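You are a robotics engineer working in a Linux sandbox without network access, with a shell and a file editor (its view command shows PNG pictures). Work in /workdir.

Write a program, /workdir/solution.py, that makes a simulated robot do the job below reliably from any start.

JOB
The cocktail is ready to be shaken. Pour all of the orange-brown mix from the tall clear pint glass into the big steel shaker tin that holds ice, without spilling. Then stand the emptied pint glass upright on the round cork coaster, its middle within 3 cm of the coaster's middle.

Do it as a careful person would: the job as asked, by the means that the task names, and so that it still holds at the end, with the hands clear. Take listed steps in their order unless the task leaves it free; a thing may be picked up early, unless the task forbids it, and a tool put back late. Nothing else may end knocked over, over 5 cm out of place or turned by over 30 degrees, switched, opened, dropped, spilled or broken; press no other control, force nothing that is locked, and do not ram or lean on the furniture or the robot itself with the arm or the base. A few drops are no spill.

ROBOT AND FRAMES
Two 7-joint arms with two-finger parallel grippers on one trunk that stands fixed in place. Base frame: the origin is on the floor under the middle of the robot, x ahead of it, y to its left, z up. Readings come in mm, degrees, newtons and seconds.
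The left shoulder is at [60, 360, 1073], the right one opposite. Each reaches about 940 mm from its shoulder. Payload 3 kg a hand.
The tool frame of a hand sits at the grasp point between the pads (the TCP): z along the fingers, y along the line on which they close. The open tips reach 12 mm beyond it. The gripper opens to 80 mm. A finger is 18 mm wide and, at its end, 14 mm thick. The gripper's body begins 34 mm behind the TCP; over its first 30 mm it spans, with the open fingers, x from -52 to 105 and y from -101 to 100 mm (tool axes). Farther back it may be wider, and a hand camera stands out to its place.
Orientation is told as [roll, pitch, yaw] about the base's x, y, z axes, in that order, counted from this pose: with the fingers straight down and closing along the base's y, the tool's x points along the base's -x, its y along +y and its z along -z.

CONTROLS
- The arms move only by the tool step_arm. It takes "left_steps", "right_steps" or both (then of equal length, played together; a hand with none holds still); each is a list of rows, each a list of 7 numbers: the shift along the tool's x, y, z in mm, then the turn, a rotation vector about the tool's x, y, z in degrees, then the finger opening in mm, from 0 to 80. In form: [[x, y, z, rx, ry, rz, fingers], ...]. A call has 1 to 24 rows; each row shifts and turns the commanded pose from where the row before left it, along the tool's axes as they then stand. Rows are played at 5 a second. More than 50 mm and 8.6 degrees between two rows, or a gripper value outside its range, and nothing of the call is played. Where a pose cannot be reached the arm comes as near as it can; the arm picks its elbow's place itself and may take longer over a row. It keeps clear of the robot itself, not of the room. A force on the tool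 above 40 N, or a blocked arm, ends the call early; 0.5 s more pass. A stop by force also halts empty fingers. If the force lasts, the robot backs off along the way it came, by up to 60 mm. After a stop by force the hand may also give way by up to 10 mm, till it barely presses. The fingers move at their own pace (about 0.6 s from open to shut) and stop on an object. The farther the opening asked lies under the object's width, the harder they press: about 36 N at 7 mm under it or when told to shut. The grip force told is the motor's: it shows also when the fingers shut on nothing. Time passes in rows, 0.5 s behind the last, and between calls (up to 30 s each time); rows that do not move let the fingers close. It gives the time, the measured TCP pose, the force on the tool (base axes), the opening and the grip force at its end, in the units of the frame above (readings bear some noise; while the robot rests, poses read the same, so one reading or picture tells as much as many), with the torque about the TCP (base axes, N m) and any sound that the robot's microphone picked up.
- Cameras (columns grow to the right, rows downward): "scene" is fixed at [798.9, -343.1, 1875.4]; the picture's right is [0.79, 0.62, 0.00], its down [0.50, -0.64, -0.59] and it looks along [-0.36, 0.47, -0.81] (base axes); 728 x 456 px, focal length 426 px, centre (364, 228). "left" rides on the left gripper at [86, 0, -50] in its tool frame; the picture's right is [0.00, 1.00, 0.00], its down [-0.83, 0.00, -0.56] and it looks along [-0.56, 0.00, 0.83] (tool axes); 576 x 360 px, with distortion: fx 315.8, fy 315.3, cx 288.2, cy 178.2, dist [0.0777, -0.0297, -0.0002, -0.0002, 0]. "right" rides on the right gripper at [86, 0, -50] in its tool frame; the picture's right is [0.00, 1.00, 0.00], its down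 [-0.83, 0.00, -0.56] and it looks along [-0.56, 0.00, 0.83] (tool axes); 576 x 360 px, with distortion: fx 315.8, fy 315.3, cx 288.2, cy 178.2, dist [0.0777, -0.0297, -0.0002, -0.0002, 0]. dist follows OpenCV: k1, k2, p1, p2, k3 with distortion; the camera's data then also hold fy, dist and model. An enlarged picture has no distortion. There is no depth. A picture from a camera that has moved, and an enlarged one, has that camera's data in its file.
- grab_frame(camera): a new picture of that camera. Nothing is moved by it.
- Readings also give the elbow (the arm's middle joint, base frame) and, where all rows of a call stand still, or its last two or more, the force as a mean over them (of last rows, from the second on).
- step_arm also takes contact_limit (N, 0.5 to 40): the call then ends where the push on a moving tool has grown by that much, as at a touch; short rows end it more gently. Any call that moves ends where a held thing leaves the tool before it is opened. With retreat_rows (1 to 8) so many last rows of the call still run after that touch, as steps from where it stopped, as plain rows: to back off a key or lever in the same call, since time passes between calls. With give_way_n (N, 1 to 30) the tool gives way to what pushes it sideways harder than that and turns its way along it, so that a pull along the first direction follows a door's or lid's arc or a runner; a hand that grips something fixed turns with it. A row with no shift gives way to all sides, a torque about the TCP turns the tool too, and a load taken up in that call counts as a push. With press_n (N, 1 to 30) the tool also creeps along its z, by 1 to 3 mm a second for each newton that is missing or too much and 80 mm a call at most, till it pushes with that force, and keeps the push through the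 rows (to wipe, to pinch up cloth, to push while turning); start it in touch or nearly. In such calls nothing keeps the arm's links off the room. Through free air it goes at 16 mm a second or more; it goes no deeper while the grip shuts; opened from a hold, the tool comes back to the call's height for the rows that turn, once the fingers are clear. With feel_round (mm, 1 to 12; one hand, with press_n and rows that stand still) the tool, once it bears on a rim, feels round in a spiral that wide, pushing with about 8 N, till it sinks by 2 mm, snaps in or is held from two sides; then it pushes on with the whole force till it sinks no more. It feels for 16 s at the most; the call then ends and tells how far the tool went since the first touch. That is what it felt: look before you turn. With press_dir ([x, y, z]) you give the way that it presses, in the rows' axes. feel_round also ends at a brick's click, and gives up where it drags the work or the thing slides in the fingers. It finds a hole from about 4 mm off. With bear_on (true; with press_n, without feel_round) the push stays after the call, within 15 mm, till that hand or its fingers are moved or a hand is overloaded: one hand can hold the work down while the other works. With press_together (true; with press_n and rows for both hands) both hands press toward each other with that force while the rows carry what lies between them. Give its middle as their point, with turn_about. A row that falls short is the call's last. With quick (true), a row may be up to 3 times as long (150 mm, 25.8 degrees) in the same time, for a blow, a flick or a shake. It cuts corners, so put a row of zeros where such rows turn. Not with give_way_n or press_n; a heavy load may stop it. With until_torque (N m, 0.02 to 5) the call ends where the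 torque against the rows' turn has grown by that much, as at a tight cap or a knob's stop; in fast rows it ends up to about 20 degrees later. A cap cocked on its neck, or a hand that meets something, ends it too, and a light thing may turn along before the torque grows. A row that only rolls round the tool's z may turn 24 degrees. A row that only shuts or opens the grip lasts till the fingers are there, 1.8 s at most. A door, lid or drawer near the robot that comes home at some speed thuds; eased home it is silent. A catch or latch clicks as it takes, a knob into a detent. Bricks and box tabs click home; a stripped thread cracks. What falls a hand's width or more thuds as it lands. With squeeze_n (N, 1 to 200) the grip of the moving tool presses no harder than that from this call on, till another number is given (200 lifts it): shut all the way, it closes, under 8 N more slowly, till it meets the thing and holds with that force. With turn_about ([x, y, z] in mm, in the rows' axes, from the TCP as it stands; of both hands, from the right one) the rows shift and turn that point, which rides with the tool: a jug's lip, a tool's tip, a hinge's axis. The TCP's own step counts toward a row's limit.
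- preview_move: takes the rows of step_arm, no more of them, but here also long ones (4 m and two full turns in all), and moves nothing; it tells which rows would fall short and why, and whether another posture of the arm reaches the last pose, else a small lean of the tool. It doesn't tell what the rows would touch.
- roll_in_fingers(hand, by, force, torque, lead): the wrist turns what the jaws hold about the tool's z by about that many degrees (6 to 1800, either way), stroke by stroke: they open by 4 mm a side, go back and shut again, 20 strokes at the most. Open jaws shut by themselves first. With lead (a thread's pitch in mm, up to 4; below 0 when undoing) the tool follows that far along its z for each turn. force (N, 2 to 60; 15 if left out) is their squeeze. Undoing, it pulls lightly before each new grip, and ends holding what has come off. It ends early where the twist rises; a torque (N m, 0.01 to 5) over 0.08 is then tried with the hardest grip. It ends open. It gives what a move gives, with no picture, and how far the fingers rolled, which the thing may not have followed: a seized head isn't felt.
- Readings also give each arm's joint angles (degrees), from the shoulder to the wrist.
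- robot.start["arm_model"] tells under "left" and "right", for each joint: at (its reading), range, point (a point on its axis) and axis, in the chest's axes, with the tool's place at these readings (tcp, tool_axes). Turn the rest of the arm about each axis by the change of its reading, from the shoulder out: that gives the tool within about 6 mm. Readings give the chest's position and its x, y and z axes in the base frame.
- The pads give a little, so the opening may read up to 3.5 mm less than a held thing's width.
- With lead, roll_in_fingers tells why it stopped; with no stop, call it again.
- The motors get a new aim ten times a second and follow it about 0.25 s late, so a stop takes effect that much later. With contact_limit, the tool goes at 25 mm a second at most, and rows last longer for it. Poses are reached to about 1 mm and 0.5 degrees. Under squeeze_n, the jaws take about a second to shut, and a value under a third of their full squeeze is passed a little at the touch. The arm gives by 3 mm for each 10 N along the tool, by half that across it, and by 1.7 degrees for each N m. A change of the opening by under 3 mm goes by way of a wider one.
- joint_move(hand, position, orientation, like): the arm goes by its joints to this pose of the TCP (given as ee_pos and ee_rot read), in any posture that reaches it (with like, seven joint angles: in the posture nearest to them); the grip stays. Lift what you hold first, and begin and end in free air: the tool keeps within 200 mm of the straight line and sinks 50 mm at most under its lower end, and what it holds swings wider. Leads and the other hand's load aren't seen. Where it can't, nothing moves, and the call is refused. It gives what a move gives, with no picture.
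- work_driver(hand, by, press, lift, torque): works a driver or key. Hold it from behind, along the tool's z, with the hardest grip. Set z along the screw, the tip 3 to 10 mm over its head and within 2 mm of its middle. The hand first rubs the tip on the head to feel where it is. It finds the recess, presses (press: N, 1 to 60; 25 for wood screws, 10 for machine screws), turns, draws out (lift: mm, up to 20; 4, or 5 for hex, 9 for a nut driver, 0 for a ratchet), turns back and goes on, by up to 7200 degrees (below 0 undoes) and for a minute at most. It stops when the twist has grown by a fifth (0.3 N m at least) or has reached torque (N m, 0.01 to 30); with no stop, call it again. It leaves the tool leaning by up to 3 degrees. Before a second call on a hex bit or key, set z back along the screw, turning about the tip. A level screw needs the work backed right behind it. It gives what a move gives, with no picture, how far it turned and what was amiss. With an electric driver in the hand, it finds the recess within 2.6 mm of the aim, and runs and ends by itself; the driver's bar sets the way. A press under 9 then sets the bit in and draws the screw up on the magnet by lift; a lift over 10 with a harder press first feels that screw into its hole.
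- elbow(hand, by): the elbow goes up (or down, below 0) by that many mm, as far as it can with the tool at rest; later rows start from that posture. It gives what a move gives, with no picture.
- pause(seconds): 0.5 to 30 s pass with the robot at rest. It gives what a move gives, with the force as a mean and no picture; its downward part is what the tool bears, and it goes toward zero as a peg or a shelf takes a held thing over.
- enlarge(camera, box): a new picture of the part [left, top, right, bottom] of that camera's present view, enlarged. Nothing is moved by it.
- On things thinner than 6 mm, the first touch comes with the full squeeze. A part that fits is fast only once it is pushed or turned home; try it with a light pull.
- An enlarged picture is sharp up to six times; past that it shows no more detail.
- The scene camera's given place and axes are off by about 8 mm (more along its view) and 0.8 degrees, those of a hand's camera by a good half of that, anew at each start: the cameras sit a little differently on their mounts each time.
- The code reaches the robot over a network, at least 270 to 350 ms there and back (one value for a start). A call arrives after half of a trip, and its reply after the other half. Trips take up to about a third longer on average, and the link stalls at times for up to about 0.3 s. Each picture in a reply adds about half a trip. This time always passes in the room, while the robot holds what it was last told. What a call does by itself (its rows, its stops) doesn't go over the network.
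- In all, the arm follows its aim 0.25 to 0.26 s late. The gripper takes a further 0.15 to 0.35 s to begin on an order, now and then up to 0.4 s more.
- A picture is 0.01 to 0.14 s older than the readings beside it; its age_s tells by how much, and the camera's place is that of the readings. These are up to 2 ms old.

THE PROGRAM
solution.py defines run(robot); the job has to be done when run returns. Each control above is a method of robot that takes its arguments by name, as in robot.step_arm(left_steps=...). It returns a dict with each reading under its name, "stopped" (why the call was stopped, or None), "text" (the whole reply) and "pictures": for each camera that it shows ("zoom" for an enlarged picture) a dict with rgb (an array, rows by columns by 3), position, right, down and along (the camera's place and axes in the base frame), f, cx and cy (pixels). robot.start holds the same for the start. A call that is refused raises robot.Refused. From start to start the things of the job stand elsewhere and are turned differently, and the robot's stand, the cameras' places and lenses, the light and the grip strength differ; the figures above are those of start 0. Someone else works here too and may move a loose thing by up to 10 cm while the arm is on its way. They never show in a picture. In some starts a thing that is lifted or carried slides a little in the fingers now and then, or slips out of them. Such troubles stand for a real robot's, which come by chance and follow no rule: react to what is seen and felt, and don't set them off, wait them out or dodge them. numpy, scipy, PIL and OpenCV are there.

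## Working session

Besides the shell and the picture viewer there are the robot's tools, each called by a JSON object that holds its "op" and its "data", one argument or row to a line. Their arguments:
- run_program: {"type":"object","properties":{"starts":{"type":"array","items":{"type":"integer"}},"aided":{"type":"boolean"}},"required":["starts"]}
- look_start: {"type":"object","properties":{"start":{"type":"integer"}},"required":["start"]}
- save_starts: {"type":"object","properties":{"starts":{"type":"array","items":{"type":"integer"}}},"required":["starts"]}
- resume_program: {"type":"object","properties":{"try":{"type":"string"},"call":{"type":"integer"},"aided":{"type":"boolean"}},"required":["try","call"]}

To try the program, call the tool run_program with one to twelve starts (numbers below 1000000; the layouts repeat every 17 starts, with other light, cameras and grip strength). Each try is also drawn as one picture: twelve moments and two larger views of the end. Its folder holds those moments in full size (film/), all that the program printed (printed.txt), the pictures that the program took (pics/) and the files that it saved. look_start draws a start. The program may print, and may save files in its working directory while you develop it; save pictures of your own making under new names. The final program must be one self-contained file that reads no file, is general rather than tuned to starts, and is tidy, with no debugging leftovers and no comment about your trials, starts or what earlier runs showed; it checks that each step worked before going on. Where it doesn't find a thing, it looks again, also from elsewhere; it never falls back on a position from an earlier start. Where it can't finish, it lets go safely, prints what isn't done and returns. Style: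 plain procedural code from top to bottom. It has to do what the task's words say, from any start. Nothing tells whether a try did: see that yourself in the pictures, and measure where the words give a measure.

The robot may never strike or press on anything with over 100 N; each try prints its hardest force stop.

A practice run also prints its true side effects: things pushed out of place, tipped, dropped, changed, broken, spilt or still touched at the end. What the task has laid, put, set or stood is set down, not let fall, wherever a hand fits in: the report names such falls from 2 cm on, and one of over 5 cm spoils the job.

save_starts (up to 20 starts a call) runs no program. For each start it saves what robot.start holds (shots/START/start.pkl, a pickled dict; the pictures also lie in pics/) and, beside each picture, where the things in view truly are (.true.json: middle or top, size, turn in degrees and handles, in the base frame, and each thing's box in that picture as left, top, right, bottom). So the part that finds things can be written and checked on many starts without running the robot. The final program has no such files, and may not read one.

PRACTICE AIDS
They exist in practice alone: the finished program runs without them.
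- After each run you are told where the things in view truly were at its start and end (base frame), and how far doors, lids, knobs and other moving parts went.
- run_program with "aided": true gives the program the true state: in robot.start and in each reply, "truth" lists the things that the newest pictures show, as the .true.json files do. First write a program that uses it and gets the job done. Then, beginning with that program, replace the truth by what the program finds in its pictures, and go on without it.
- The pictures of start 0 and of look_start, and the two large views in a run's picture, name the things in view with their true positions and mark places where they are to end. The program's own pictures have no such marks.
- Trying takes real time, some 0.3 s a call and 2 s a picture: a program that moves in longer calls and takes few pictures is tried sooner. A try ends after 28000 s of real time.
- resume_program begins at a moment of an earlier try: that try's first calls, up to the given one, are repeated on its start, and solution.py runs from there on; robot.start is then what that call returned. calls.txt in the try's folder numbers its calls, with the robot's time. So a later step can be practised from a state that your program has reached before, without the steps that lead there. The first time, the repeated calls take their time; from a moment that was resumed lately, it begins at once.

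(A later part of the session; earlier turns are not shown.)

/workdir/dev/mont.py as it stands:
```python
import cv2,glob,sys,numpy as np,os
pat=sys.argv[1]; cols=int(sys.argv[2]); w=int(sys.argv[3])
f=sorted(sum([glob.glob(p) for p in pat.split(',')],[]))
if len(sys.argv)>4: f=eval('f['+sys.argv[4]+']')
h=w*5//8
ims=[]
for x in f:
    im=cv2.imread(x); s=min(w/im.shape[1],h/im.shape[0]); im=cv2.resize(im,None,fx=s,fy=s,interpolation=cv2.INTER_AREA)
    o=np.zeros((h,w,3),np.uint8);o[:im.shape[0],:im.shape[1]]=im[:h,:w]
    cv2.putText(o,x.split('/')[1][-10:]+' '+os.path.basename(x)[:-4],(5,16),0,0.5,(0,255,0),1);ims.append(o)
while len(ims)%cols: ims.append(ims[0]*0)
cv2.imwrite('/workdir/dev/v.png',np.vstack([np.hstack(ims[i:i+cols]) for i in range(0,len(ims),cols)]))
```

{"op": "run_program", "data": {
  "starts": [1,2,3,7,10,14],
  "aided": true
}}

```text
start 1: the program ran to its end; ended at 98 s after 55 calls; force stops 0; side effects: none; picture: runs/005_start1/film.png
truly, at the start (base frame, mm): pint mixing glass middle [470.0, -26.0, 983.0], turned -67.0 degrees; steel shaker tin middle [675.0, 215.0, 999.0], turned 90.0 degrees; coaster middle [588.0, -147.0, 913.0], turned -2.0 degrees; bottle cap middle [430.0, 428.0, 1163.0], turned 68.0 degrees
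truly, at the end (base frame, mm): pint mixing glass middle [587.0, -147.0, 989.0], turned 116.0 degrees; steel shaker tin middle [675.0, 215.0, 999.0], turned 90.0 degrees; coaster middle [588.0, -147.0, 913.0], turned -2.0 degrees; syrup shot glass middle [481.0, -211.0, 943.0], turned 62.0 degrees; small rocks glass middle [434.0, -156.0, 949.0], turned 102.0 degrees; coil cocktail strainer middle [601.0, -437.0, 917.0], turned -89.0 degrees; bottle cap middle [530.0, 478.0, 1206.0], turned 60.0 degrees; small rocks glass middle [438.0, -345.0, 949.0], turned 120.0 degrees; bottle cap middle [430.0, 428.0, 1163.0], turned 68.0 degrees; bottle cap middle [415.0, 538.0, 1136.0], turned 75.0 degrees; ice cube middle [657.0, 192.0, 1040.0], turned -133.0 degrees; red bitter shot glass middle [505.0, 161.0, 943.0], turned 82.0 degrees; bottle cap middle [540.0, 600.0, 1116.0], turned 70.0 degrees; bottle cap middle [640.0, 515.0, 1061.0], turned 65.0 degrees; red bitter bottle middle [530.0, 478.0, 1061.0], turned 60.0 degrees; lime shot glass middle [466.0, 214.0, 943.0], turned 60.0 degrees
.3] q [64.7, 13.7, -1.3, 130.4, -77.4, 80.0, -36.5] None [([470.0, -26.0, 983.0], 0)]
in 34.8 [459.9, -21.3, 975.8] gap 79.7 F [0.0, 0.7, -0.2] q [63.1, 13.2, -2.5, 131.1, -79.5, 78.2, -36.5] None [([470.0, -26.0, 983.0], 0)]
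lifted 38.8 [462.0, -20.9, 995.4] gap 72.8 F [0.0, 0.4, -4.3] q [62.8, 10.9, -2.4, 131.1, -79.1, 78.6, -39.0] None [([471.0, -26.0, 1003.0], 0)]
up 41.8 [461.4, -18.8, 1181.6] gap 72.8 F [0.0, 0.7, -5.5] q [61.8, -6.1, 0.0, 126.0, -76.0, 84.9, -60.3] None [([471.0, -24.0, 1189.0], 1)]
carry True
tin 45.3 [687.7, 67.9, 1180.0] gap 72.8 F [-0.2, -0.7, -5.5] q [50.1, 17.5, -18.3, 96.8, -105.6, 19.9, -62.2] None [([698.0, 70.0, 1188.0], 0)]
ready 47.7 [689.1, 73.7, 1076.4] gap 72.8 F [-0.2, -0.9, -4.5] q [49.8, 24.8, -16.2, 98.4, -121.0, 24.8, -43.1] None [([700.0, 76.0, 1084.0], 0)]
True
tilt60 52.2 [683.9, 99.2, 1123.3] gap 72.8 F [0.3, 0.2, -4.8] q [59.1, 25.7, -19.8, 95.9, -104.4, 42.2, -113.5] None [([693.0, 107.0, 1127.0], 59)]
True
poured 58.6 [669.5, 166.3, 1191.1] gap 72.8 F [0.3, 0.3, -2.8] q [69.3, 31.7, -26.5, 86.9, -112.9, 52.6, -181.0] None [([679.0, 174.0, 1185.0], 135)]
upright 64.8 [689.4, 72.7, 1077.9] gap 72.8 F [-0.3, -0.6, -4.2] q [48.9, 24.5, -15.3, 98.4, -121.3, 24.6, -43.3] None [([700.0, 75.0, 1086.0], 0)]
best (37.5, 130, np.float64(151.97336172545195))
carry True
over 80.9 [594.1, -152.2, 1182.7] gap 72.8 F [0.0, 0.2, -3.5] q [20.3, 46.6, -31.5, 52.4, 72.9, 149.7, 53.2] None [([585.0, -147.0, 1190.0], 1)]
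over 80.9 [594.1, -152.2, 1182.7] gap 72.8 F [0.0, 0.2, -3.5] q [20.3, 46.6, -31.5, 52.4, 72.9, 149.7, 53.2] None [([585.0, -147.0, 1190.0], 1)]
overlow 84.5 [598.9, -152.0, 1005.5] gap 72.8 F [-0.7, -0.7, -4.0] q [26.3, 55.5, -35.7, 63.0, 62.7, 139.3, 31.0] None [([590.0, -147.0, 1013.0], 0)]
set 87.6 [596.7, -151.8, 982.1] gap 72.8 F [0.1, -0.7, -2.6] q [26.7, 56.6, -35.1, 64.3, 61.5, 137.4, 28.9] stopped in row 8 (right hand): the force on the tool changed by as much as was asked; the commanded pose now lies on the row's line, as far along as the tool got [([587.0, -147.0, 990.0], 0)]
back 92.0 [640.6, -176.0, 981.7] gap 80.1 F [-0.8, -0.4, -0.1] q [13.3, 69.9, -28.5, 37.0, 68.6, 143.2, 41.5] None [([587.0, -147.0, 989.0], 0)]
check 95.0 [645.4, -178.7, 1034.7] gap 80.1 F [0.4, -0.5, 0.3] q [6.7, 72.7, -19.9, 23.5, 71.7, 146.4, 55.4] None [([587.0, -147.0, 989.0], 0)]
end 97.2 [643.9, -178.6, 1055.8] gap 80.1 F [0.7, 0.1, -0.6] q [5.7, 70.9, -15.7, 23.6, 69.4, 146.7, 57.5] None [([587.0, -147.0, 989.0], 0)]

start 2: the program ran to its end; ended at 82 s after 53 calls; force stops 0; side effects: none; picture: runs/005_start2/film.png
truly, at the start (base frame, mm): pint mixing glass middle [441.0, -7.0, 983.0], turned -56.0 degrees; steel shaker tin middle [625.0, 215.0, 999.0], turned 90.0 degrees; coaster middle [562.0, -214.0, 913.0], turned -143.0 degrees; bottle cap middle [380.0, 428.0, 1163.0], turned 68.0 degrees; bottle cap middle [480.0, 478.0, 1206.0], turned 60.0 degrees; ice cube middle [617.0, 219.0, 1049.0], turned 173.0 degrees; ice cube middle [607.0, 192.0, 1040.0], turned -134.0 degrees; ice cube middle [609.0, 240.0, 1034.0], turned 122.0 degrees; ice cube middle [631.0, 219.0, 1029.0], turned 40.0 degrees; bottle cap middle [365.0, 538.0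, 1136.0], turned 75.0 degrees; ice cube middle [651.0, 218.0, 1019.0], turned 52.0 degrees; ice cube middle [638.0, 239.0, 1009.0], turned 69.0 degrees; ice cube middle [639.0, 193.0, 1008.0], turned -48.0 degrees; steel jigger middle [362.0, 297.0, 971.0], turned 90.0 degrees; tall dark rum bottle middle [380.0, 428.0, 1040.0], turned 68.0 degrees; lime shot glass middle [416.0, 214.0, 943.0], turned 60.0 degrees
truly, at the end (base frame, mm): pint mixing glass middle [563.0, -218.0, 989.0], turned -138.0 degrees; steel shaker tin middle [625.0, 215.0, 999.0], turned 90.0 degrees; coaster middle [562.0, -214.0, 913.0], turned -143.0 degrees; bottle cap middle [480.0, 478.0, 1206.0], turned 60.0 degrees; syrup shot glass middle [431.0, -211.0, 943.0], turned 62.0 degrees; small rocks glass middle [384.0, -156.0, 949.0], turned 102.0 degrees; bottle cap middle [490.0, 600.0, 1116.0], turned 70.0 degrees; ice cube middle [607.0, 192.0, 1040.0], turned -133.0 degrees; ice cube middle [617.0, 220.0, 1049.0], turned 171.0 degrees; small rocks glass middle [388.0, -345.0, 949.0], turned 120.0 degrees; ice cube middle [639.0, 193.0, 1008.0], turned -48.0 degrees; coil cocktail strainer middle [551.0, -437.0, 917.0], turned -89.0 degrees; bottle cap middle [590.0, 515.0, 1061.0], turned 65.0 degrees; red bitter bottle middle [480.0, 478.0, 1061.0], turned 60.0 degrees; red bitter shot glass middle [455.0, 161.0, 943.0], turned 82.0 degrees
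, -0.6, 138.9, -86.8, 73.7, -34.9] None [([441.0, -7.0, 983.0], 0)]
in 30.5 [429.0, -6.1, 976.0] gap 79.9 F [-0.1, 0.1, -0.4] q [65.2, 7.6, -1.9, 139.3, -89.5, 72.2, -34.3] None [([441.0, -7.0, 983.0], 0)]
lifted 34.2 [431.5, -4.7, 995.4] gap 72.7 F [-0.7, 0.0, -4.5] q [64.8, 5.2, -1.8, 139.2, -89.0, 72.1, -37.0] None [([443.0, -8.0, 1002.0], 0)]
up 37.2 [429.8, -3.3, 1180.4] gap 72.7 F [-0.1, -0.2, -4.6] q [68.8, -13.8, -4.5, 134.5, -82.0, 75.7, -61.5] None [([441.0, -6.0, 1188.0], 1)]
carry True
tin 40.5 [647.3, 72.3, 1182.2] gap 72.7 F [-1.2, -0.4, -4.8] q [52.5, 11.9, -17.5, 103.5, -109.8, 21.2, -59.5] None [([659.0, 75.0, 1190.0], 0)]
ready 42.7 [644.2, 75.4, 1077.6] gap 72.7 F [-1.0, -0.5, -5.1] q [55.1, 19.0, -18.5, 106.5, -125.0, 26.4, -39.4] None [([656.0, 78.0, 1085.0], 0)]
True
tilt60 47.0 [638.2, 97.7, 1119.7] gap 72.7 F [-0.1, -0.3, -4.6] q [63.9, 19.8, -21.1, 104.8, -108.2, 44.3, -109.5] None [([649.0, 107.0, 1124.0], 59)]
True
poured 53.3 [622.8, 167.3, 1193.0] gap 72.7 F [0.3, 0.4, -4.0] q [73.8, 25.2, -26.3, 96.1, -116.3, 55.8, -178.3] None [([633.0, 175.0, 1188.0], 135)]
upright 59.2 [645.9, 71.3, 1076.8] gap 72.7 F [-0.1, 0.0, -4.0] q [52.9, 18.7, -16.5, 106.8, -125.4, 26.5, -40.0] None [([658.0, 74.0, 1084.0], 1)]
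best (52.5, 245, np.float64(261.2299528131226))
carry True
over 66.2 [562.6, -206.2, 1182.5] gap 72.3 F [-0.4, 0.1, -3.7] q [55.8, 21.7, -23.0, 90.0, -49.5, 119.4, -55.9] None [([561.0, -218.0, 1190.0], 1)]
over 66.2 [562.6, -206.2, 1182.5] gap 72.3 F [-0.4, 0.1, -3.7] q [55.8, 21.7, -23.0, 90.0, -49.5, 119.4, -55.9] None [([561.0, -218.0, 1190.0], 1)]
overlow 69.5 [563.2, -203.6, 1006.1] gap 72.2 F [0.8, 0.6, -3.1] q [53.7, 33.4, -21.8, 97.3, -40.5, 106.2, -42.5] None [([561.0, -216.0, 1014.0], 0)]
set 72.6 [564.7, -206.2, 982.0] gap 72.2 F [-0.6, -0.1, -4.0] q [52.9, 35.4, -21.3, 97.7, -40.1, 104.1, -41.2] stopped in row 9 (right hand): the force on the tool changed by as much as was asked; the commanded pose now lies on the row's line, as far along as the tool got [([563.0, -218.0, 990.0], 0)]
back 76.8 [571.9, -153.7, 981.1] gap 80.3 F [0.0, -0.3, -0.5] q [53.8, 41.7, -19.5, 86.8, -37.7, 109.6, -42.6] None [([563.0, -218.0, 989.0], 0)]
check 79.1 [573.9, -139.7, 1084.6] gap 80.3 F [0.8, 0.0, -1.3] q [55.4, 36.4, -20.3, 80.9, -41.9, 118.4, -50.1] None [([563.0, -218.0, 989.0], 0)]
end 81.2 [571.7, -137.9, 1243.4] gap 80.3 F [0.3, -0.2, 0.5] q [56.5, 32.5, -22.0, 66.8, -51.8, 130.1, -66.7] None [([563.0, -218.0, 989.0], 0)]

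start 3: the program ran to its end; ended at 83 s after 61 calls; force stops 0; side effects: none; picture: runs/005_start3/film.png
truly, at the start (base frame, mm): pint mixing glass middle [660.0, 104.0, 983.0], turned -63.0 degrees; steel shaker tin middle [675.0, 265.0, 999.0], turned 90.0 degrees; coaster middle [607.0, -216.0, 913.0], turned -109.0 degrees; bottle cap middle [430.0, 478.0, 1163.0], turned 68.0 degrees; bottle cap middle [530.0, 528.0, 1206.0], turned 60.0 degrees
truly, at the end (base frame, mm): pint mixing glass middle [660.0, 104.0, 983.0], turned -63.0 degrees; steel shaker tin middle [675.0, 265.0, 999.0], turned 90.0 degrees; coaster middle [607.0, -216.0, 913.0], turned -109.0 degrees; bottle cap middle [530.0, 528.0, 1206.0], turned 60.0 degrees; bottle cap middle [430.0, 478.0, 1163.0], turned 68.0 degrees; ice cube middle [657.0, 242.0, 1040.0], turned -134.0 degrees; syrup shot glass middle [481.0, -161.0, 943.0], turned 62.0 degrees; ice cube middle [659.0, 243.0, 1018.0], turned -45.0 degrees; ice cube middle [689.0, 243.0, 1008.0], turned -48.0 degrees; small rocks glass middle [434.0, -106.0, 949.0], turned 102.0 degrees; ice cube middle [665.0, 246.0, 994.0], turned -137.0 degrees; ice cube middle [667.0, 270.0, 1049.0], turned 173.0 degrees; ice cube middle [647.0, 265.0, 1034.0], turned -155.0 degrees; ice cube middle [681.0, 269.0, 1029.0], turned 40.0 degrees; ice cube middle [701.0, 269.0, 1019.0], turned 52.0 degrees; ice cube middle [675.0, 264.0, 1007.0], turned 43.0 degrees
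83.0], 0)]
in 32.6 [603.0, 8.1, 1138.6] gap 80.2 F [-0.1, -0.1, 0.3] q [134.7, -98.4, -77.9, 115.0, -60.3, 39.3, -208.8] None [([660.0, 104.0, 983.0], 0)]
lifted 36.8 [602.6, 10.4, 1136.8] gap 0.0 F [-0.4, 0.2, 0.3] q [134.9, -98.3, -78.1, 114.9, -60.5, 39.1, -208.8] None [([660.0, 104.0, 983.0], 0)]
up 38.3 [603.0, 11.9, 1138.2] gap 0.0 F [-0.6, 0.3, -0.6] q [135.3, -98.4, -77.8, 114.4, -60.0, 39.6, -209.4] None [([660.0, 104.0, 983.0], 0)]
carry False
tin 43.5 [567.4, 3.1, 1146.6] gap 0.0 F [0.3, -0.4, 0.4] q [132.2, -98.5, -76.6, 119.5, -57.4, 42.4, -208.6] None [([660.0, 104.0, 983.0], 0)]
ready 46.9 [694.7, 121.2, 1076.3] gap 0.0 F [0.2, -1.7, 0.2] q [162.0, -76.2, -93.0, 99.5, -152.8, 66.5, -90.6] None [([673.0, 113.0, 988.0], 12)]
False
tilt60 49.4 [692.9, 121.2, 1086.2] gap 0.0 F [-1.2, -0.7, 0.9] q [163.6, -81.8, -88.5, 99.9, -156.6, 75.3, -113.1] None [([673.0, 108.0, 987.0], 10)]
False
poured 53.8 [694.2, 120.7, 1086.6] gap 0.0 F [0.2, -0.6, 0.2] q [163.7, -82.6, -88.0, 99.8, -157.3, 75.6, -114.1] None [([674.0, 107.0, 988.0], 11)]
upright 56.4 [694.1, 121.2, 1083.6] gap 0.0 F [-1.1, -0.3, -0.9] q [163.7, -79.7, -90.1, 99.6, -155.4, 74.3, -109.0] None [([674.0, 108.0, 988.0], 11)]
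best (np.float64(47.04209566318133), 230, np.float64(244.74150009352297))
carry False
MOVED {'name': 'pint mixing glass', 'centre': [660.0, 104.0, 983.0], 'size': [87.0, 87.0, 147.0], 'yaw': -63.0, 'tilt': 0, 'foot_top_z': [910.0, 1057.0]} [674. 108. 988.]
over 61.9 [667.8, 32.7, 1182.7] gap 0.0 F [0.7, 0.3, 0.7] q [163.6, -59.1, -88.5, 101.2, -132.7, 102.6, -81.7] None [([660.0, 104.0, 983.0], 0)]
over 61.9 [667.8, 32.7, 1182.7] gap 0.0 F [0.7, 0.3, 0.7] q [163.6, -59.1, -88.5, 101.2, -132.7, 102.6, -81.7] None [([660.0, 104.0, 983.0], 0)]
overlow 63.9 [667.4, 31.7, 1181.4] gap 0.0 F [-0.4, -0.2, 0.1] q [163.8, -59.1, -88.7, 101.2, -132.6, 103.1, -81.5] None [([660.0, 104.0, 983.0], 0)]
set 75.2 [682.2, -43.7, 1150.8] gap 0.0 F [-0.1, 0.1, -0.6] q [163.6, -63.1, -89.3, 99.1, -132.0, 118.6, -73.6] None [([660.0, 104.0, 983.0], 0)]
back 79.0 [682.2, -43.7, 1150.6] gap 79.8 F [-0.6, -0.2, -0.3] q [163.6, -63.1, -89.3, 99.1, -132.0, 118.7, -73.6] None [([660.0, 104.0, 983.0], 0)]
check 80.5 [681.9, -45.1, 1151.0] gap 79.8 F [-0.4, -0.3, -0.7] q [163.7, -63.2, -89.1, 98.9, -131.6, 119.0, -73.4] None [([660.0, 104.0, 983.0], 0)]
end 82.1 [681.9, -46.7, 1151.7] gap 79.8 F [-0.9, 0.0, -1.0] q [163.7, -63.1, -89.1, 98.7, -131.4, 119.4, -73.3] None [([660.0, 104.0, 983.0], 0)]

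start 7: the program ran to its end; ended at 86 s after 53 calls; force stops 0; side effects: none; picture: runs/005_start7/film.png
truly, at the start (base frame, mm): pint mixing glass middle [407.0, -36.0, 983.0], turned 44.0 degrees; steel shaker tin middle [675.0, 215.0, 999.0], turned 90.0 degrees; coaster middle [645.0, -204.0, 913.0], turned 166.0 degrees; bottle cap middle [430.0, 428.0, 1163.0], turned 68.0 degrees; bottle cap middle [530.0, 478.0, 1206.0], turned 60.0 degrees; ice cube middle [657.0, 192.0, 1040.0], turned -134.0 degrees; ice cube middle [667.0, 220.0, 1049.0], turned 173.0 degrees; ice cube middle [647.0, 215.0, 1034.0], turned -155.0 degrees; ice cube middle [681.0, 219.0, 1029.0], turned 40.0 degrees; steel jigger middle [412.0, 298.0, 971.0], turned 90.0 degrees; ice cube middle [701.0, 219.0, 1019.0], turned 52.0 degrees; ice cube middle [689.0, 193.0, 1008.0], turned -48.0 degrees; lime shot glass middle [466.0, 214.0, 943.0], turned 60.0 degrees; red bitter shot glass middle [505.0, 161.0, 943.0], turned 82.0 degrees; ice cube middle [688.0, 239.0, 1009.0], turned 69.0 degrees; bottle cap middle [415.0, 538.0, 1136.0], turned 75.0 degrees
truly, at the end (base frame, mm): pint mixing glass middle [643.0, -200.0, 989.0], turned -18.0 degrees; steel shaker tin middle [675.0, 215.0, 999.0], turned 90.0 degrees; coaster middle [645.0, -204.0, 913.0], turned 166.0 degrees; bottle cap middle [530.0, 478.0, 1206.0], turned 60.0 degrees; bottle cap middle [430.0, 428.0, 1163.0], turned 68.0 degrees; bottle cap middle [415.0, 538.0, 1136.0], turned 75.0 degrees; syrup shot glass middle [481.0, -211.0, 943.0], turned 62.0 degrees; small rocks glass middle [434.0, -156.0, 949.0], turned 102.0 degrees; ice cube middle [657.0, 192.0, 1040.0],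 turned -133.0 degrees; ice cube middle [666.0, 221.0, 1049.0], turned 171.0 degrees; ice cube middle [689.0, 193.0, 1008.0], turned -48.0 degrees; ice cube middle [647.0, 215.0, 1034.0], turned -155.0 degrees; coil cocktail strainer middle [601.0, -437.0, 917.0], turned -89.0 degrees; small rocks glass middle [438.0, -345.0, 949.0], turned 120.0 degrees; bottle cap middle [640.0, 515.0, 1061.0], turned 65.0 degrees; red bitter bottle middle [530.0, 478.0, 1061.0], turned 60.0 degrees
 q [68.6, 4.4, 1.2, 143.3, -80.6, 78.1, -33.0] None [([407.0, -36.0, 983.0], 0)]
in 32.8 [397.6, -31.6, 976.5] gap 80.1 F [-0.2, -1.4, 0.1] q [66.8, 4.6, -0.2, 142.9, -82.6, 76.6, -33.4] None [([407.0, -36.0, 983.0], 0)]
lifted 36.7 [398.1, -32.7, 996.0] gap 72.6 F [0.0, 0.7, -5.1] q [66.6, 1.6, 0.0, 143.6, -82.6, 76.9, -35.9] None [([408.0, -36.0, 1003.0], 0)]
up 39.7 [396.9, -33.0, 1180.2] gap 72.4 F [0.0, 0.3, -2.8] q [70.7, -18.3, -2.5, 138.7, -77.7, 83.0, -60.4] None [([408.0, -38.0, 1192.0], 4)]
carry True
tin 43.9 [689.6, 71.5, 1182.7] gap 71.2 F [0.6, 0.4, -4.6] q [53.6, 18.4, -22.3, 96.0, -103.5, 19.1, -63.0] None [([703.0, 74.0, 1197.0], 6)]
ready 46.3 [686.4, 71.5, 1075.9] gap 71.2 F [-0.5, 0.3, -5.2] q [53.2, 24.7, -20.1, 99.0, -120.9, 24.1, -41.8] None [([700.0, 74.0, 1091.0], 6)]
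True
tilt60 50.7 [685.7, 98.6, 1122.1] gap 71.2 F [0.3, -0.3, -4.2] q [62.3, 26.6, -24.0, 95.5, -103.7, 40.6, -112.5] None [([697.0, 114.0, 1130.0], 60)]
True
poured 57.1 [669.1, 167.1, 1190.7] gap 70.8 F [-0.7, 0.1, -3.4] q [72.1, 32.6, -30.4, 86.8, -111.8, 51.1, -179.8] None [([681.0, 180.0, 1180.0], 135)]
upright 63.1 [689.5, 70.3, 1078.1] gap 70.8 F [-0.2, 0.2, -3.3] q [53.8, 25.0, -21.2, 98.4, -119.8, 23.4, -43.1] None [([703.0, 73.0, 1093.0], 6)]
best (52.5, 260, np.float64(274.93141717813756))
carry True
over 70.1 [644.1, -192.0, 1180.3] gap 70.5 F [0.7, 0.2, -3.8] q [56.0, 27.8, -27.1, 84.2, -54.8, 105.0, -65.0] None [([646.0, -208.0, 1198.0], 8)]
over 70.1 [644.1, -192.0, 1180.3] gap 70.5 F [0.7, 0.2, -3.8] q [56.0, 27.8, -27.1, 84.2, -54.8, 105.0, -65.0] None [([646.0, -208.0, 1198.0], 8)]
overlow 73.4 [644.2, -196.5, 1008.4] gap 70.5 F [-0.8, 0.9, -4.0] q [53.5, 38.3, -25.0, 91.5, -49.0, 95.0, -51.1] None [([645.0, -211.0, 1026.0], 8)]
set 76.9 [642.8, -193.6, 974.8] gap 70.5 F [1.1, 0.5, -2.7] q [52.8, 41.3, -24.0, 91.3, -48.0, 93.6, -48.8] stopped in row 9 (right hand): the force on the tool changed by as much as was asked; the commanded pose now lies on the row's line, as far along as the tool got [([644.0, -208.0, 993.0], 8)]
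back 81.3 [637.7, -143.2, 974.8] gap 79.9 F [0.6, 0.0, 0.2] q [54.3, 45.5, -22.1, 83.3, -45.6, 98.8, -50.0] None [([643.0, -200.0, 989.0], 0)]
check 83.7 [638.0, -130.7, 1086.0] gap 79.9 F [0.2, -0.4, 0.2] q [55.9, 38.7, -23.2, 78.9, -48.7, 106.0, -58.5] None [([643.0, -200.0, 989.0], 0)]
end 85.8 [640.0, -128.4, 1244.7] gap 79.9 F [0.8, 0.0, 0.0] q [56.4, 35.6, -25.3, 64.0, -55.2, 115.5, -74.9] None [([643.0, -200.0, 989.0], 0)]

start 10: the program ran to its end; ended at 113 s after 57 calls; force stops 0; side effects: none; picture: runs/005_start10/film.png
truly, at the start (base frame, mm): pint mixing glass middle [607.0, 92.0, 983.0], turned -170.0 degrees; steel shaker tin middle [675.0, 215.0, 999.0], turned 90.0 degrees; coaster middle [572.0, -54.0, 913.0], turned -111.0 degrees; bottle cap middle [430.0, 428.0, 1163.0], turned 68.0 degrees; bottle cap middle [530.0, 478.0, 1206.0], turned 60.0 degrees; bottle cap middle [415.0, 538.0, 1136.0], turned 75.0 degrees; small rocks glass middle [434.0, -156.0, 949.0], turned 102.0 degrees; syrup shot glass middle [481.0, -211.0, 943.0], turned 62.0 degrees
truly, at the end (base frame, mm): pint mixing glass middle [572.0, -55.0, 989.0], turned -143.0 degrees; steel shaker tin middle [675.0, 215.0, 999.0], turned 90.0 degrees; coaster middle [572.0, -54.0, 913.0], turned -111.0 degrees; syrup shot glass middle [481.0, -211.0, 943.0], turned 62.0 degrees; bottle cap middle [530.0, 478.0, 1206.0], turned 60.0 degrees; small rocks glass middle [434.0, -156.0, 949.0], turned 102.0 degrees; ice cube middle [657.0, 192.0, 1040.0], turned -133.0 degrees; bottle cap middle [430.0, 428.0, 1163.0], turned 68.0 degrees; ice cube middle [659.0, 193.0, 1018.0], turned -45.0 degrees; ice cube middle [667.0, 220.0, 1049.0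], turned 171.0 degrees; red bitter shot glass middle [505.0, 161.0, 943.0], turned 82.0 degrees; bottle cap middle [415.0, 538.0, 1136.0], turned 75.0 degrees; coil cocktail strainer middle [601.0, -437.0, 917.0], turned -89.0 degrees; small rocks glass middle [438.0, -345.0, 949.0], turned 120.0 degrees; lime shot glass middle [466.0, 214.0, 943.0], turned 60.0 degrees; bottle cap middle [640.0, 515.0, 1061.0], turned 65.0 degrees
 gap 80.2 F [0.0, 0.0, -0.2] q [29.0, 49.0, -12.6, 75.0, 77.7, 98.0, 53.2] None [([607.0, 92.0, 983.0], 0)]
in 35.2 [613.7, 83.7, 975.8] gap 80.2 F [-0.3, 1.2, -0.2] q [30.6, 47.5, -11.9, 77.2, 78.0, 95.8, 52.6] None [([607.0, 92.0, 983.0], 0)]
lifted 39.0 [613.1, 83.7, 994.5] gap 72.3 F [-0.4, 0.8, -4.8] q [30.5, 45.8, -11.7, 77.5, 77.6, 96.2, 54.4] None [([607.0, 93.0, 1003.0], 1)]
up 42.1 [610.4, 85.2, 1183.8] gap 72.3 F [1.1, -0.2, -4.4] q [29.7, 34.9, -11.8, 70.8, 77.8, 101.6, 70.6] None [([604.0, 94.0, 1192.0], 0)]
carry True
tin 59.7 [686.2, 72.0, 1180.3] gap 72.3 F [-1.5, -0.5, -4.5] q [37.4, 16.9, -3.0, 97.0, -106.6, 23.2, -64.7] None [([697.0, 74.0, 1188.0], 0)]
ready 62.1 [692.9, 70.1, 1076.4] gap 72.3 F [-1.4, -0.1, -4.2] q [40.0, 24.1, -5.1, 98.8, -122.7, 27.9, -45.1] None [([703.0, 72.0, 1084.0], 1)]
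True
tilt60 66.5 [681.7, 98.7, 1121.6] gap 72.3 F [0.3, 0.1, -3.9] q [50.0, 24.5, -8.4, 96.6, -107.3, 45.7, -114.5] None [([691.0, 108.0, 1126.0], 59)]
True
poured 72.9 [670.7, 168.7, 1190.7] gap 72.3 F [0.8, 0.3, -4.1] q [59.4, 30.3, -13.4, 86.8, -117.4, 56.6, -182.9] None [([680.0, 176.0, 1185.0], 135)]
upright 78.9 [689.5, 70.9, 1077.9] gap 72.3 F [-0.3, 0.3, -3.1] q [39.3, 23.5, -4.0, 99.4, -122.5, 27.8, -46.2] None [([700.0, 72.0, 1086.0], 0)]
best (37.5, 120, np.float64(150.86984261381383))
carry True
over 96.1 [580.2, -58.4, 1180.4] gap 72.3 F [-0.9, -0.9, -3.7] q [22.0, 42.7, -17.8, 57.1, 69.4, 137.4, 59.7] None [([571.0, -53.0, 1188.0], 1)]
over 96.1 [580.2, -58.4, 1180.4] gap 72.3 F [-0.9, -0.9, -3.7] q [22.0, 42.7, -17.8, 57.1, 69.4, 137.4, 59.7] None [([571.0, -53.0, 1189.0], 1)]
overlow 99.5 [580.7, -60.0, 1008.0] gap 72.3 F [-0.1, -0.7, -3.4] q [25.9, 49.9, -20.1, 67.9, 60.6, 127.7, 40.6] None [([571.0, -55.0, 1016.0], 1)]
set 102.6 [581.0, -59.9, 981.8] gap 72.3 F [0.0, 0.2, -3.2] q [25.8, 51.9, -19.5, 67.8, 59.7, 126.2, 38.5] stopped in row 9 (right hand): the force on the tool changed by as much as was asked; the commanded pose now lies on the row's line, as far along as the tool got [([572.0, -55.0, 990.0], 0)]
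back 106.9 [624.0, -83.7, 981.8] gap 80.0 F [0.4, -0.4, -0.6] q [18.1, 63.0, -16.6, 47.8, 62.3, 132.0, 45.4] None [([572.0, -55.0, 989.0], 0)]
check 109.5 [636.6, -91.1, 1088.0] gap 80.0 F [0.2, 0.7, -0.4] q [9.5, 69.5, -4.6, 22.8, 67.6, 139.7, 67.4] None [([572.0, -55.0, 989.0], 0)]
end 112.0 [635.4, -91.2, 1107.2] gap 80.0 F [1.0, -0.5, 0.9] q [9.4, 67.3, -4.5, 24.2, 68.6, 139.9, 68.7] None [([572.0, -55.0, 989.0], 0)]

start 14: the program ran to its end; ended at 92 s after 54 calls; force stops 0; side effects: none; picture: runs/005_start14/film.png
truly, at the start (base frame, mm): pint mixing glass middle [365.0, 46.0, 983.0], turned 4.0 degrees; steel shaker tin middle [625.0, 165.0, 999.0], turned 90.0 degrees; coaster middle [556.0, -186.0, 913.0], turned -30.0 degrees; bottle cap middle [480.0, 428.0, 1206.0], turned 60.0 degrees; bottle cap middle [385.0, 378.0, 1164.0], turned 81.0 degrees; bottle cap middle [365.0, 488.0, 1136.0], turned 75.0 degrees; ice cube middle [617.0, 169.0, 1049.0], turned 173.0 degrees; ice cube middle [609.0, 190.0, 1034.0], turned 122.0 degrees; ice cube middle [597.0, 165.0, 1034.0], turned -155.0 degrees; ice cube middle [607.0, 142.0, 1040.0], turned -134.0 degrees; bottle cap middle [590.0, 465.0, 1061.0], turned 65.0 degrees; bottle cap middle [490.0, 550.0, 1116.0], turned 70.0 degrees; red bitter bottle middle [480.0, 428.0, 1061.0], turned 60.0 degrees; ice cube middle [631.0, 169.0, 1029.0], turned 40.0 degrees; ice cube middle [638.0, 189.0, 1009.0], turned 69.0 degrees; ice cube middle [651.0, 168.0, 1019.0], turned 52.0 degrees
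truly, at the end (base frame, mm): pint mixing glass middle [556.0, -186.0, 989.0], turned 157.0 degrees; steel shaker tin middle [625.0, 165.0, 999.0], turned 90.0 degrees; coaster middle [556.0, -186.0, 913.0], turned -30.0 degrees; syrup shot glass middle [431.0, -261.0, 943.0], turned 62.0 degrees; small rocks glass middle [384.0, -206.0, 949.0], turned 102.0 degrees; bottle cap middle [480.0, 428.0, 1206.0], turned 60.0 degrees; coil cocktail strainer middle [551.0, -487.0, 917.0], turned -89.0 degrees; bottle cap middle [385.0, 378.0, 1164.0], turned 81.0 degrees; small rocks glass middle [388.0, -395.0, 949.0], turned 120.0 degrees; ice cube middle [607.0, 142.0, 1040.0], turned -133.0 degrees; bottle cap middle [365.0, 488.0, 1136.0], turned 75.0 degrees; red bitter shot glass middle [455.0, 111.0, 943.0], turned 82.0 degrees; bottle cap middle [590.0, 465.0, 1061.0], turned 65.0 degrees; lime shot glass middle [416.0, 164.0, 943.0], turned 60.0 degrees; red bitter bottle middle [480.0, 428.0, 1061.0], turned 60.0 degrees
0.1] q [75.2, -0.8, -2.2, 149.7, -104.0, 64.1, -31.5] None [([365.0, 46.0, 983.0], 0)]
in 31.0 [355.3, 45.2, 976.7] gap 79.7 F [0.2, 1.2, 0.3] q [73.3, 0.8, -3.5, 148.0, -107.1, 62.9, -30.5] None [([365.0, 46.0, 983.0], 0)]
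lifted 34.8 [355.1, 45.1, 994.5] gap 72.6 F [-0.2, 0.3, -4.4] q [73.0, -2.1, -3.3, 148.3, -105.7, 62.1, -33.9] None [([365.0, 47.0, 1001.0], 1)]
up 37.8 [356.9, 46.2, 1180.8] gap 72.6 F [-0.4, 0.5, -5.6] q [76.0, -23.2, -6.5, 143.4, -92.2, 60.0, -63.3] None [([367.0, 47.0, 1188.0], 1)]
carry True
tin 41.5 [638.5, 22.5, 1182.3] gap 72.6 F [-0.2, 0.5, -4.2] q [57.4, 5.9, -24.6, 111.0, -113.6, 22.4, -56.6] None [([648.0, 24.0, 1189.0], 1)]
ready 43.9 [637.3, 21.0, 1075.7] gap 72.6 F [-1.0, -0.1, -5.2] q [60.7, 13.8, -26.9, 114.4, -129.5, 27.2, -34.5] None [([647.0, 23.0, 1083.0], 1)]
True
tilt60 48.3 [633.4, 48.8, 1123.1] gap 72.6 F [-0.8, 0.9, -4.9] q [68.7, 14.5, -28.0, 112.0, -109.6, 44.7, -107.5] None [([642.0, 56.0, 1126.0], 60)]
True
poured 54.8 [619.9, 116.7, 1191.1] gap 71.8 F [0.2, -0.1, -4.7] q [78.3, 19.7, -32.1, 104.9, -117.7, 57.8, -176.0] None [([628.0, 126.0, 1183.0], 135)]
upright 60.8 [639.0, 20.8, 1077.8] gap 71.6 F [-0.5, 0.2, -4.0] q [60.6, 13.9, -27.1, 113.9, -128.8, 26.7, -35.4] None [([649.0, 23.0, 1092.0], 1)]
best (37.5, 145, np.float64(164.32091318369723))
carry True
over 74.3 [568.5, -186.2, 1183.2] gap 71.6 F [0.4, 0.5, -3.2] q [21.5, 50.8, -37.9, 44.7, 67.0, 162.1, 40.5] None [([558.0, -184.0, 1197.0], 1)]
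over 74.3 [568.5, -186.2, 1183.2] gap 71.6 F [0.4, 0.5, -3.2] q [21.5, 50.8, -37.9, 44.7, 67.0, 162.1, 40.5] None [([558.0, -184.0, 1197.0], 1)]
overlow 77.8 [563.5, -187.9, 1005.8] gap 71.6 F [-0.7, 0.7, -2.7] q [31.3, 55.5, -41.1, 64.7, 49.0, 145.4, 13.8] None [([553.0, -185.0, 1020.0], 1)]
set 81.2 [565.3, -187.8, 976.2] gap 71.6 F [0.1, 0.0, -2.5] q [31.8, 58.6, -41.9, 64.5, 49.8, 143.9, 11.9] stopped in row 8 (right hand): the force on the tool changed by as much as was asked; the commanded pose now lies on the row's line, as far along as the tool got [([555.0, -185.0, 990.0], 1)]
back 85.5 [613.2, -201.4, 976.0] gap 80.0 F [-0.3, -0.3, -0.5] q [14.7, 72.9, -32.9, 31.5, 60.6, 151.8, 29.4] None [([556.0, -186.0, 989.0], 0)]
check 89.6 [616.6, -202.1, 1009.1] gap 80.0 F [0.1, -0.2, 0.8] q [-7.7, 76.4, 46.4, 27.4, 7.3, 145.8, 54.6] None [([556.0, -186.0, 989.0], 0)]
end 91.4 [615.2, -202.4, 1037.2] gap 80.0 F [-0.3, -0.4, -0.1] q [-8.2, 75.9, 50.9, 25.9, 6.8, 147.6, 58.7] None [([556.0, -186.0, 989.0], 0)]
```

```bash
cd /workdir; head -14 runs/005_start3/printed.txt | cut -c1-200; head -14 runs/005_start10/printed.txt | cut -c1-200;  python3 dev/mont.py "runs/005_start7/pics/*right.png,runs/005_start7/pics/*left.png" 5 400
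```

```text
True
watch 2.2 [386.3, -137.9, 1436.4] gap 80.2 F [-0.2, -0.1, -0.7] q [14.6, -15.5, 14.3, 78.6, 4.2, 116.3, 30.2] None [([660.0, 104.0, 983.0], 0)]
survey0 True 7.4 [358.2, -248.2, 1330.6] gap 80.2 F [-0.5, 0.0, 0.0] q [44.6, -55.2, -4.4, 134.2, -31.6, 81.4, -124.4] None [([660.0, 104.0, 983.0], 0)]
survey1 True 10.7 [590.0, -231.8, 1332.8] gap 80.2 F [-0.2, 0.2, -0.2] q [33.9, -10.0, -8.5, 98.6, -33.9, 80.5, -106.9] None [([660.0, 104.0, 983.0], 0)]
survey2 True 14.2 [579.0, 67.4, 1328.3] gap 80.2 F [1.0, -0.3, 0.2] q [43.3, 11.2, 4.2, 74.9, -29.9, 75.9, -119.8] None [([660.0, 104.0, 983.0], 0)]
survey3 True 17.3 [354.7, 53.2, 1331.3] gap 80.2 F [0.6, 0.1, 1.0] q [52.8, -22.2, 7.5, 113.1, -22.6, 65.9, -129.9] None [([660.0, 104.0, 983.0], 0)]
survey4 True 19.6 [367.2, -102.9, 1319.6] gap 80.2 F [0.0, -1.0, -0.2] q [39.6, -50.1, 9.9, 144.2, -49.1, 48.8, -109.5] None [([660.0, 104.0, 983.0], 0)]
best (37.5, 85, np.float64(122.71462162254707))
False
high 19.6 [367.2, -102.9, 1319.6] gap 80.2 F [0.0, -1.0, -0.2] q [39.6, -50.1, 9.9, 144.2, -49.1, 48.8, -109.5] None [([660.0, 104.0, 983.0], 0)]
hover 26.0 [601.9, -0.1, 1147.2] gap 80.2 F [-0.2, 0.5, 0.4] q [133.6, -98.7, -77.1, 115.9, -60.4, 39.3, -208.9] None [([660.0, 104.0, 983.0], 0)]
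low 28.3 [601.9, 1.6, 1145.5] gap 80.2 F [0.6, 0.3, -0.7] q [133.8, -98.7, -77.3, 115.8, -60.5, 39.0, -208.9] None [([660.0, 104.0, 983.0], 0)]
near 29.9 [602.5, 2.8, 1144.3] gap 80.2 F [-0.4, 0.3, 0.1] q [134.0, -98.5, -77.4, 115.5, -60.3, 39.2, -208.6] None [([660.0, 104.0, 983.0], 0)]
in 32.6 [603.0, 8.1, 1138.6] gap 80.2 F [-0.1, -0.1, 0.3] q [134.7, -98.4, -77.9, 115.0, -60.3, 39.3, -208.8] None [([660.0, 104.0, 983.0], 0)]
True
watch 2.1 [506.8, -135.0, 1364.0] gap 80.2 F [0.5, -0.3, -0.8] q [20.2, -3.8, 6.2, 79.1, 0.4, 104.7, 26.4] None [([607.0, 92.0, 983.0], 0)]
survey0 True 7.2 [358.0, -249.0, 1330.6] gap 80.2 F [-0.3, -0.1, -0.1] q [44.6, -55.2, -4.4, 134.2, -31.7, 81.5, -124.2] None [([607.0, 92.0, 983.0], 0)]
survey1 True 9.8 [587.6, -228.8, 1331.2] gap 80.2 F [-0.8, -0.9, 0.7] q [34.0, -10.1, -8.3, 98.7, -33.6, 80.6, -106.7] None [([607.0, 92.0, 983.0], 0)]
survey2 True 12.6 [574.0, 67.2, 1330.7] gap 80.2 F [-0.1, -0.4, 0.6] q [43.5, 10.6, 4.5, 75.4, -30.5, 76.3, -119.8] None [([607.0, 92.0, 983.0], 0)]
survey3 False 15.7 [362.8, 49.0, 1326.2] gap 80.2 F [0.3, 0.2, -0.1] q [52.6, -22.4, 6.6, 114.1, -22.8, 64.6, -130.0] None [([607.0, 92.0, 983.0], 0)]
survey4 True 18.6 [366.0, -102.4, 1324.0] gap 80.2 F [-0.1, -0.6, -0.3] q [40.1, -50.0, 9.5, 143.5, -48.2, 49.5, -110.7] None [([607.0, 92.0, 983.0], 0)]
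best (37.5, 85, np.float64(124.57293169525315))
True
high 26.4 [652.9, 25.9, 1236.0] gap 80.2 F [-0.8, -0.7, 0.6] q [21.1, 40.3, -10.3, 55.7, 78.8, 109.6, 78.3] None [([607.0, 92.0, 983.0], 0)]
hover 28.5 [649.6, 30.4, 1077.2] gap 80.2 F [-0.2, -0.9, -0.3] q [24.9, 43.7, -13.0, 70.2, 76.4, 104.2, 60.9] None [([607.0, 92.0, 983.0], 0)]
low 31.1 [638.8, 41.0, 980.7] gap 80.2 F [0.3, 0.8, 0.0] q [27.1, 49.4, -13.7, 73.7, 77.1, 100.6, 53.2] None [([607.0, 92.0, 983.0], 0)]
near 33.0 [626.4, 66.3, 974.9] gap 80.2 F [0.0, 0.0, -0.2] q [29.0, 49.0, -12.6, 75.0, 77.7, 98.0, 53.2] None [([607.0, 92.0, 983.0], 0)]
in 35.2 [613.7, 83.7, 975.8] gap 80.2 F [-0.3, 1.2, -0.2] q [30.6, 47.5, -11.9, 77.2, 78.0, 95.8, 52.6] None [([607.0, 92.0, 983.0], 0)]
```

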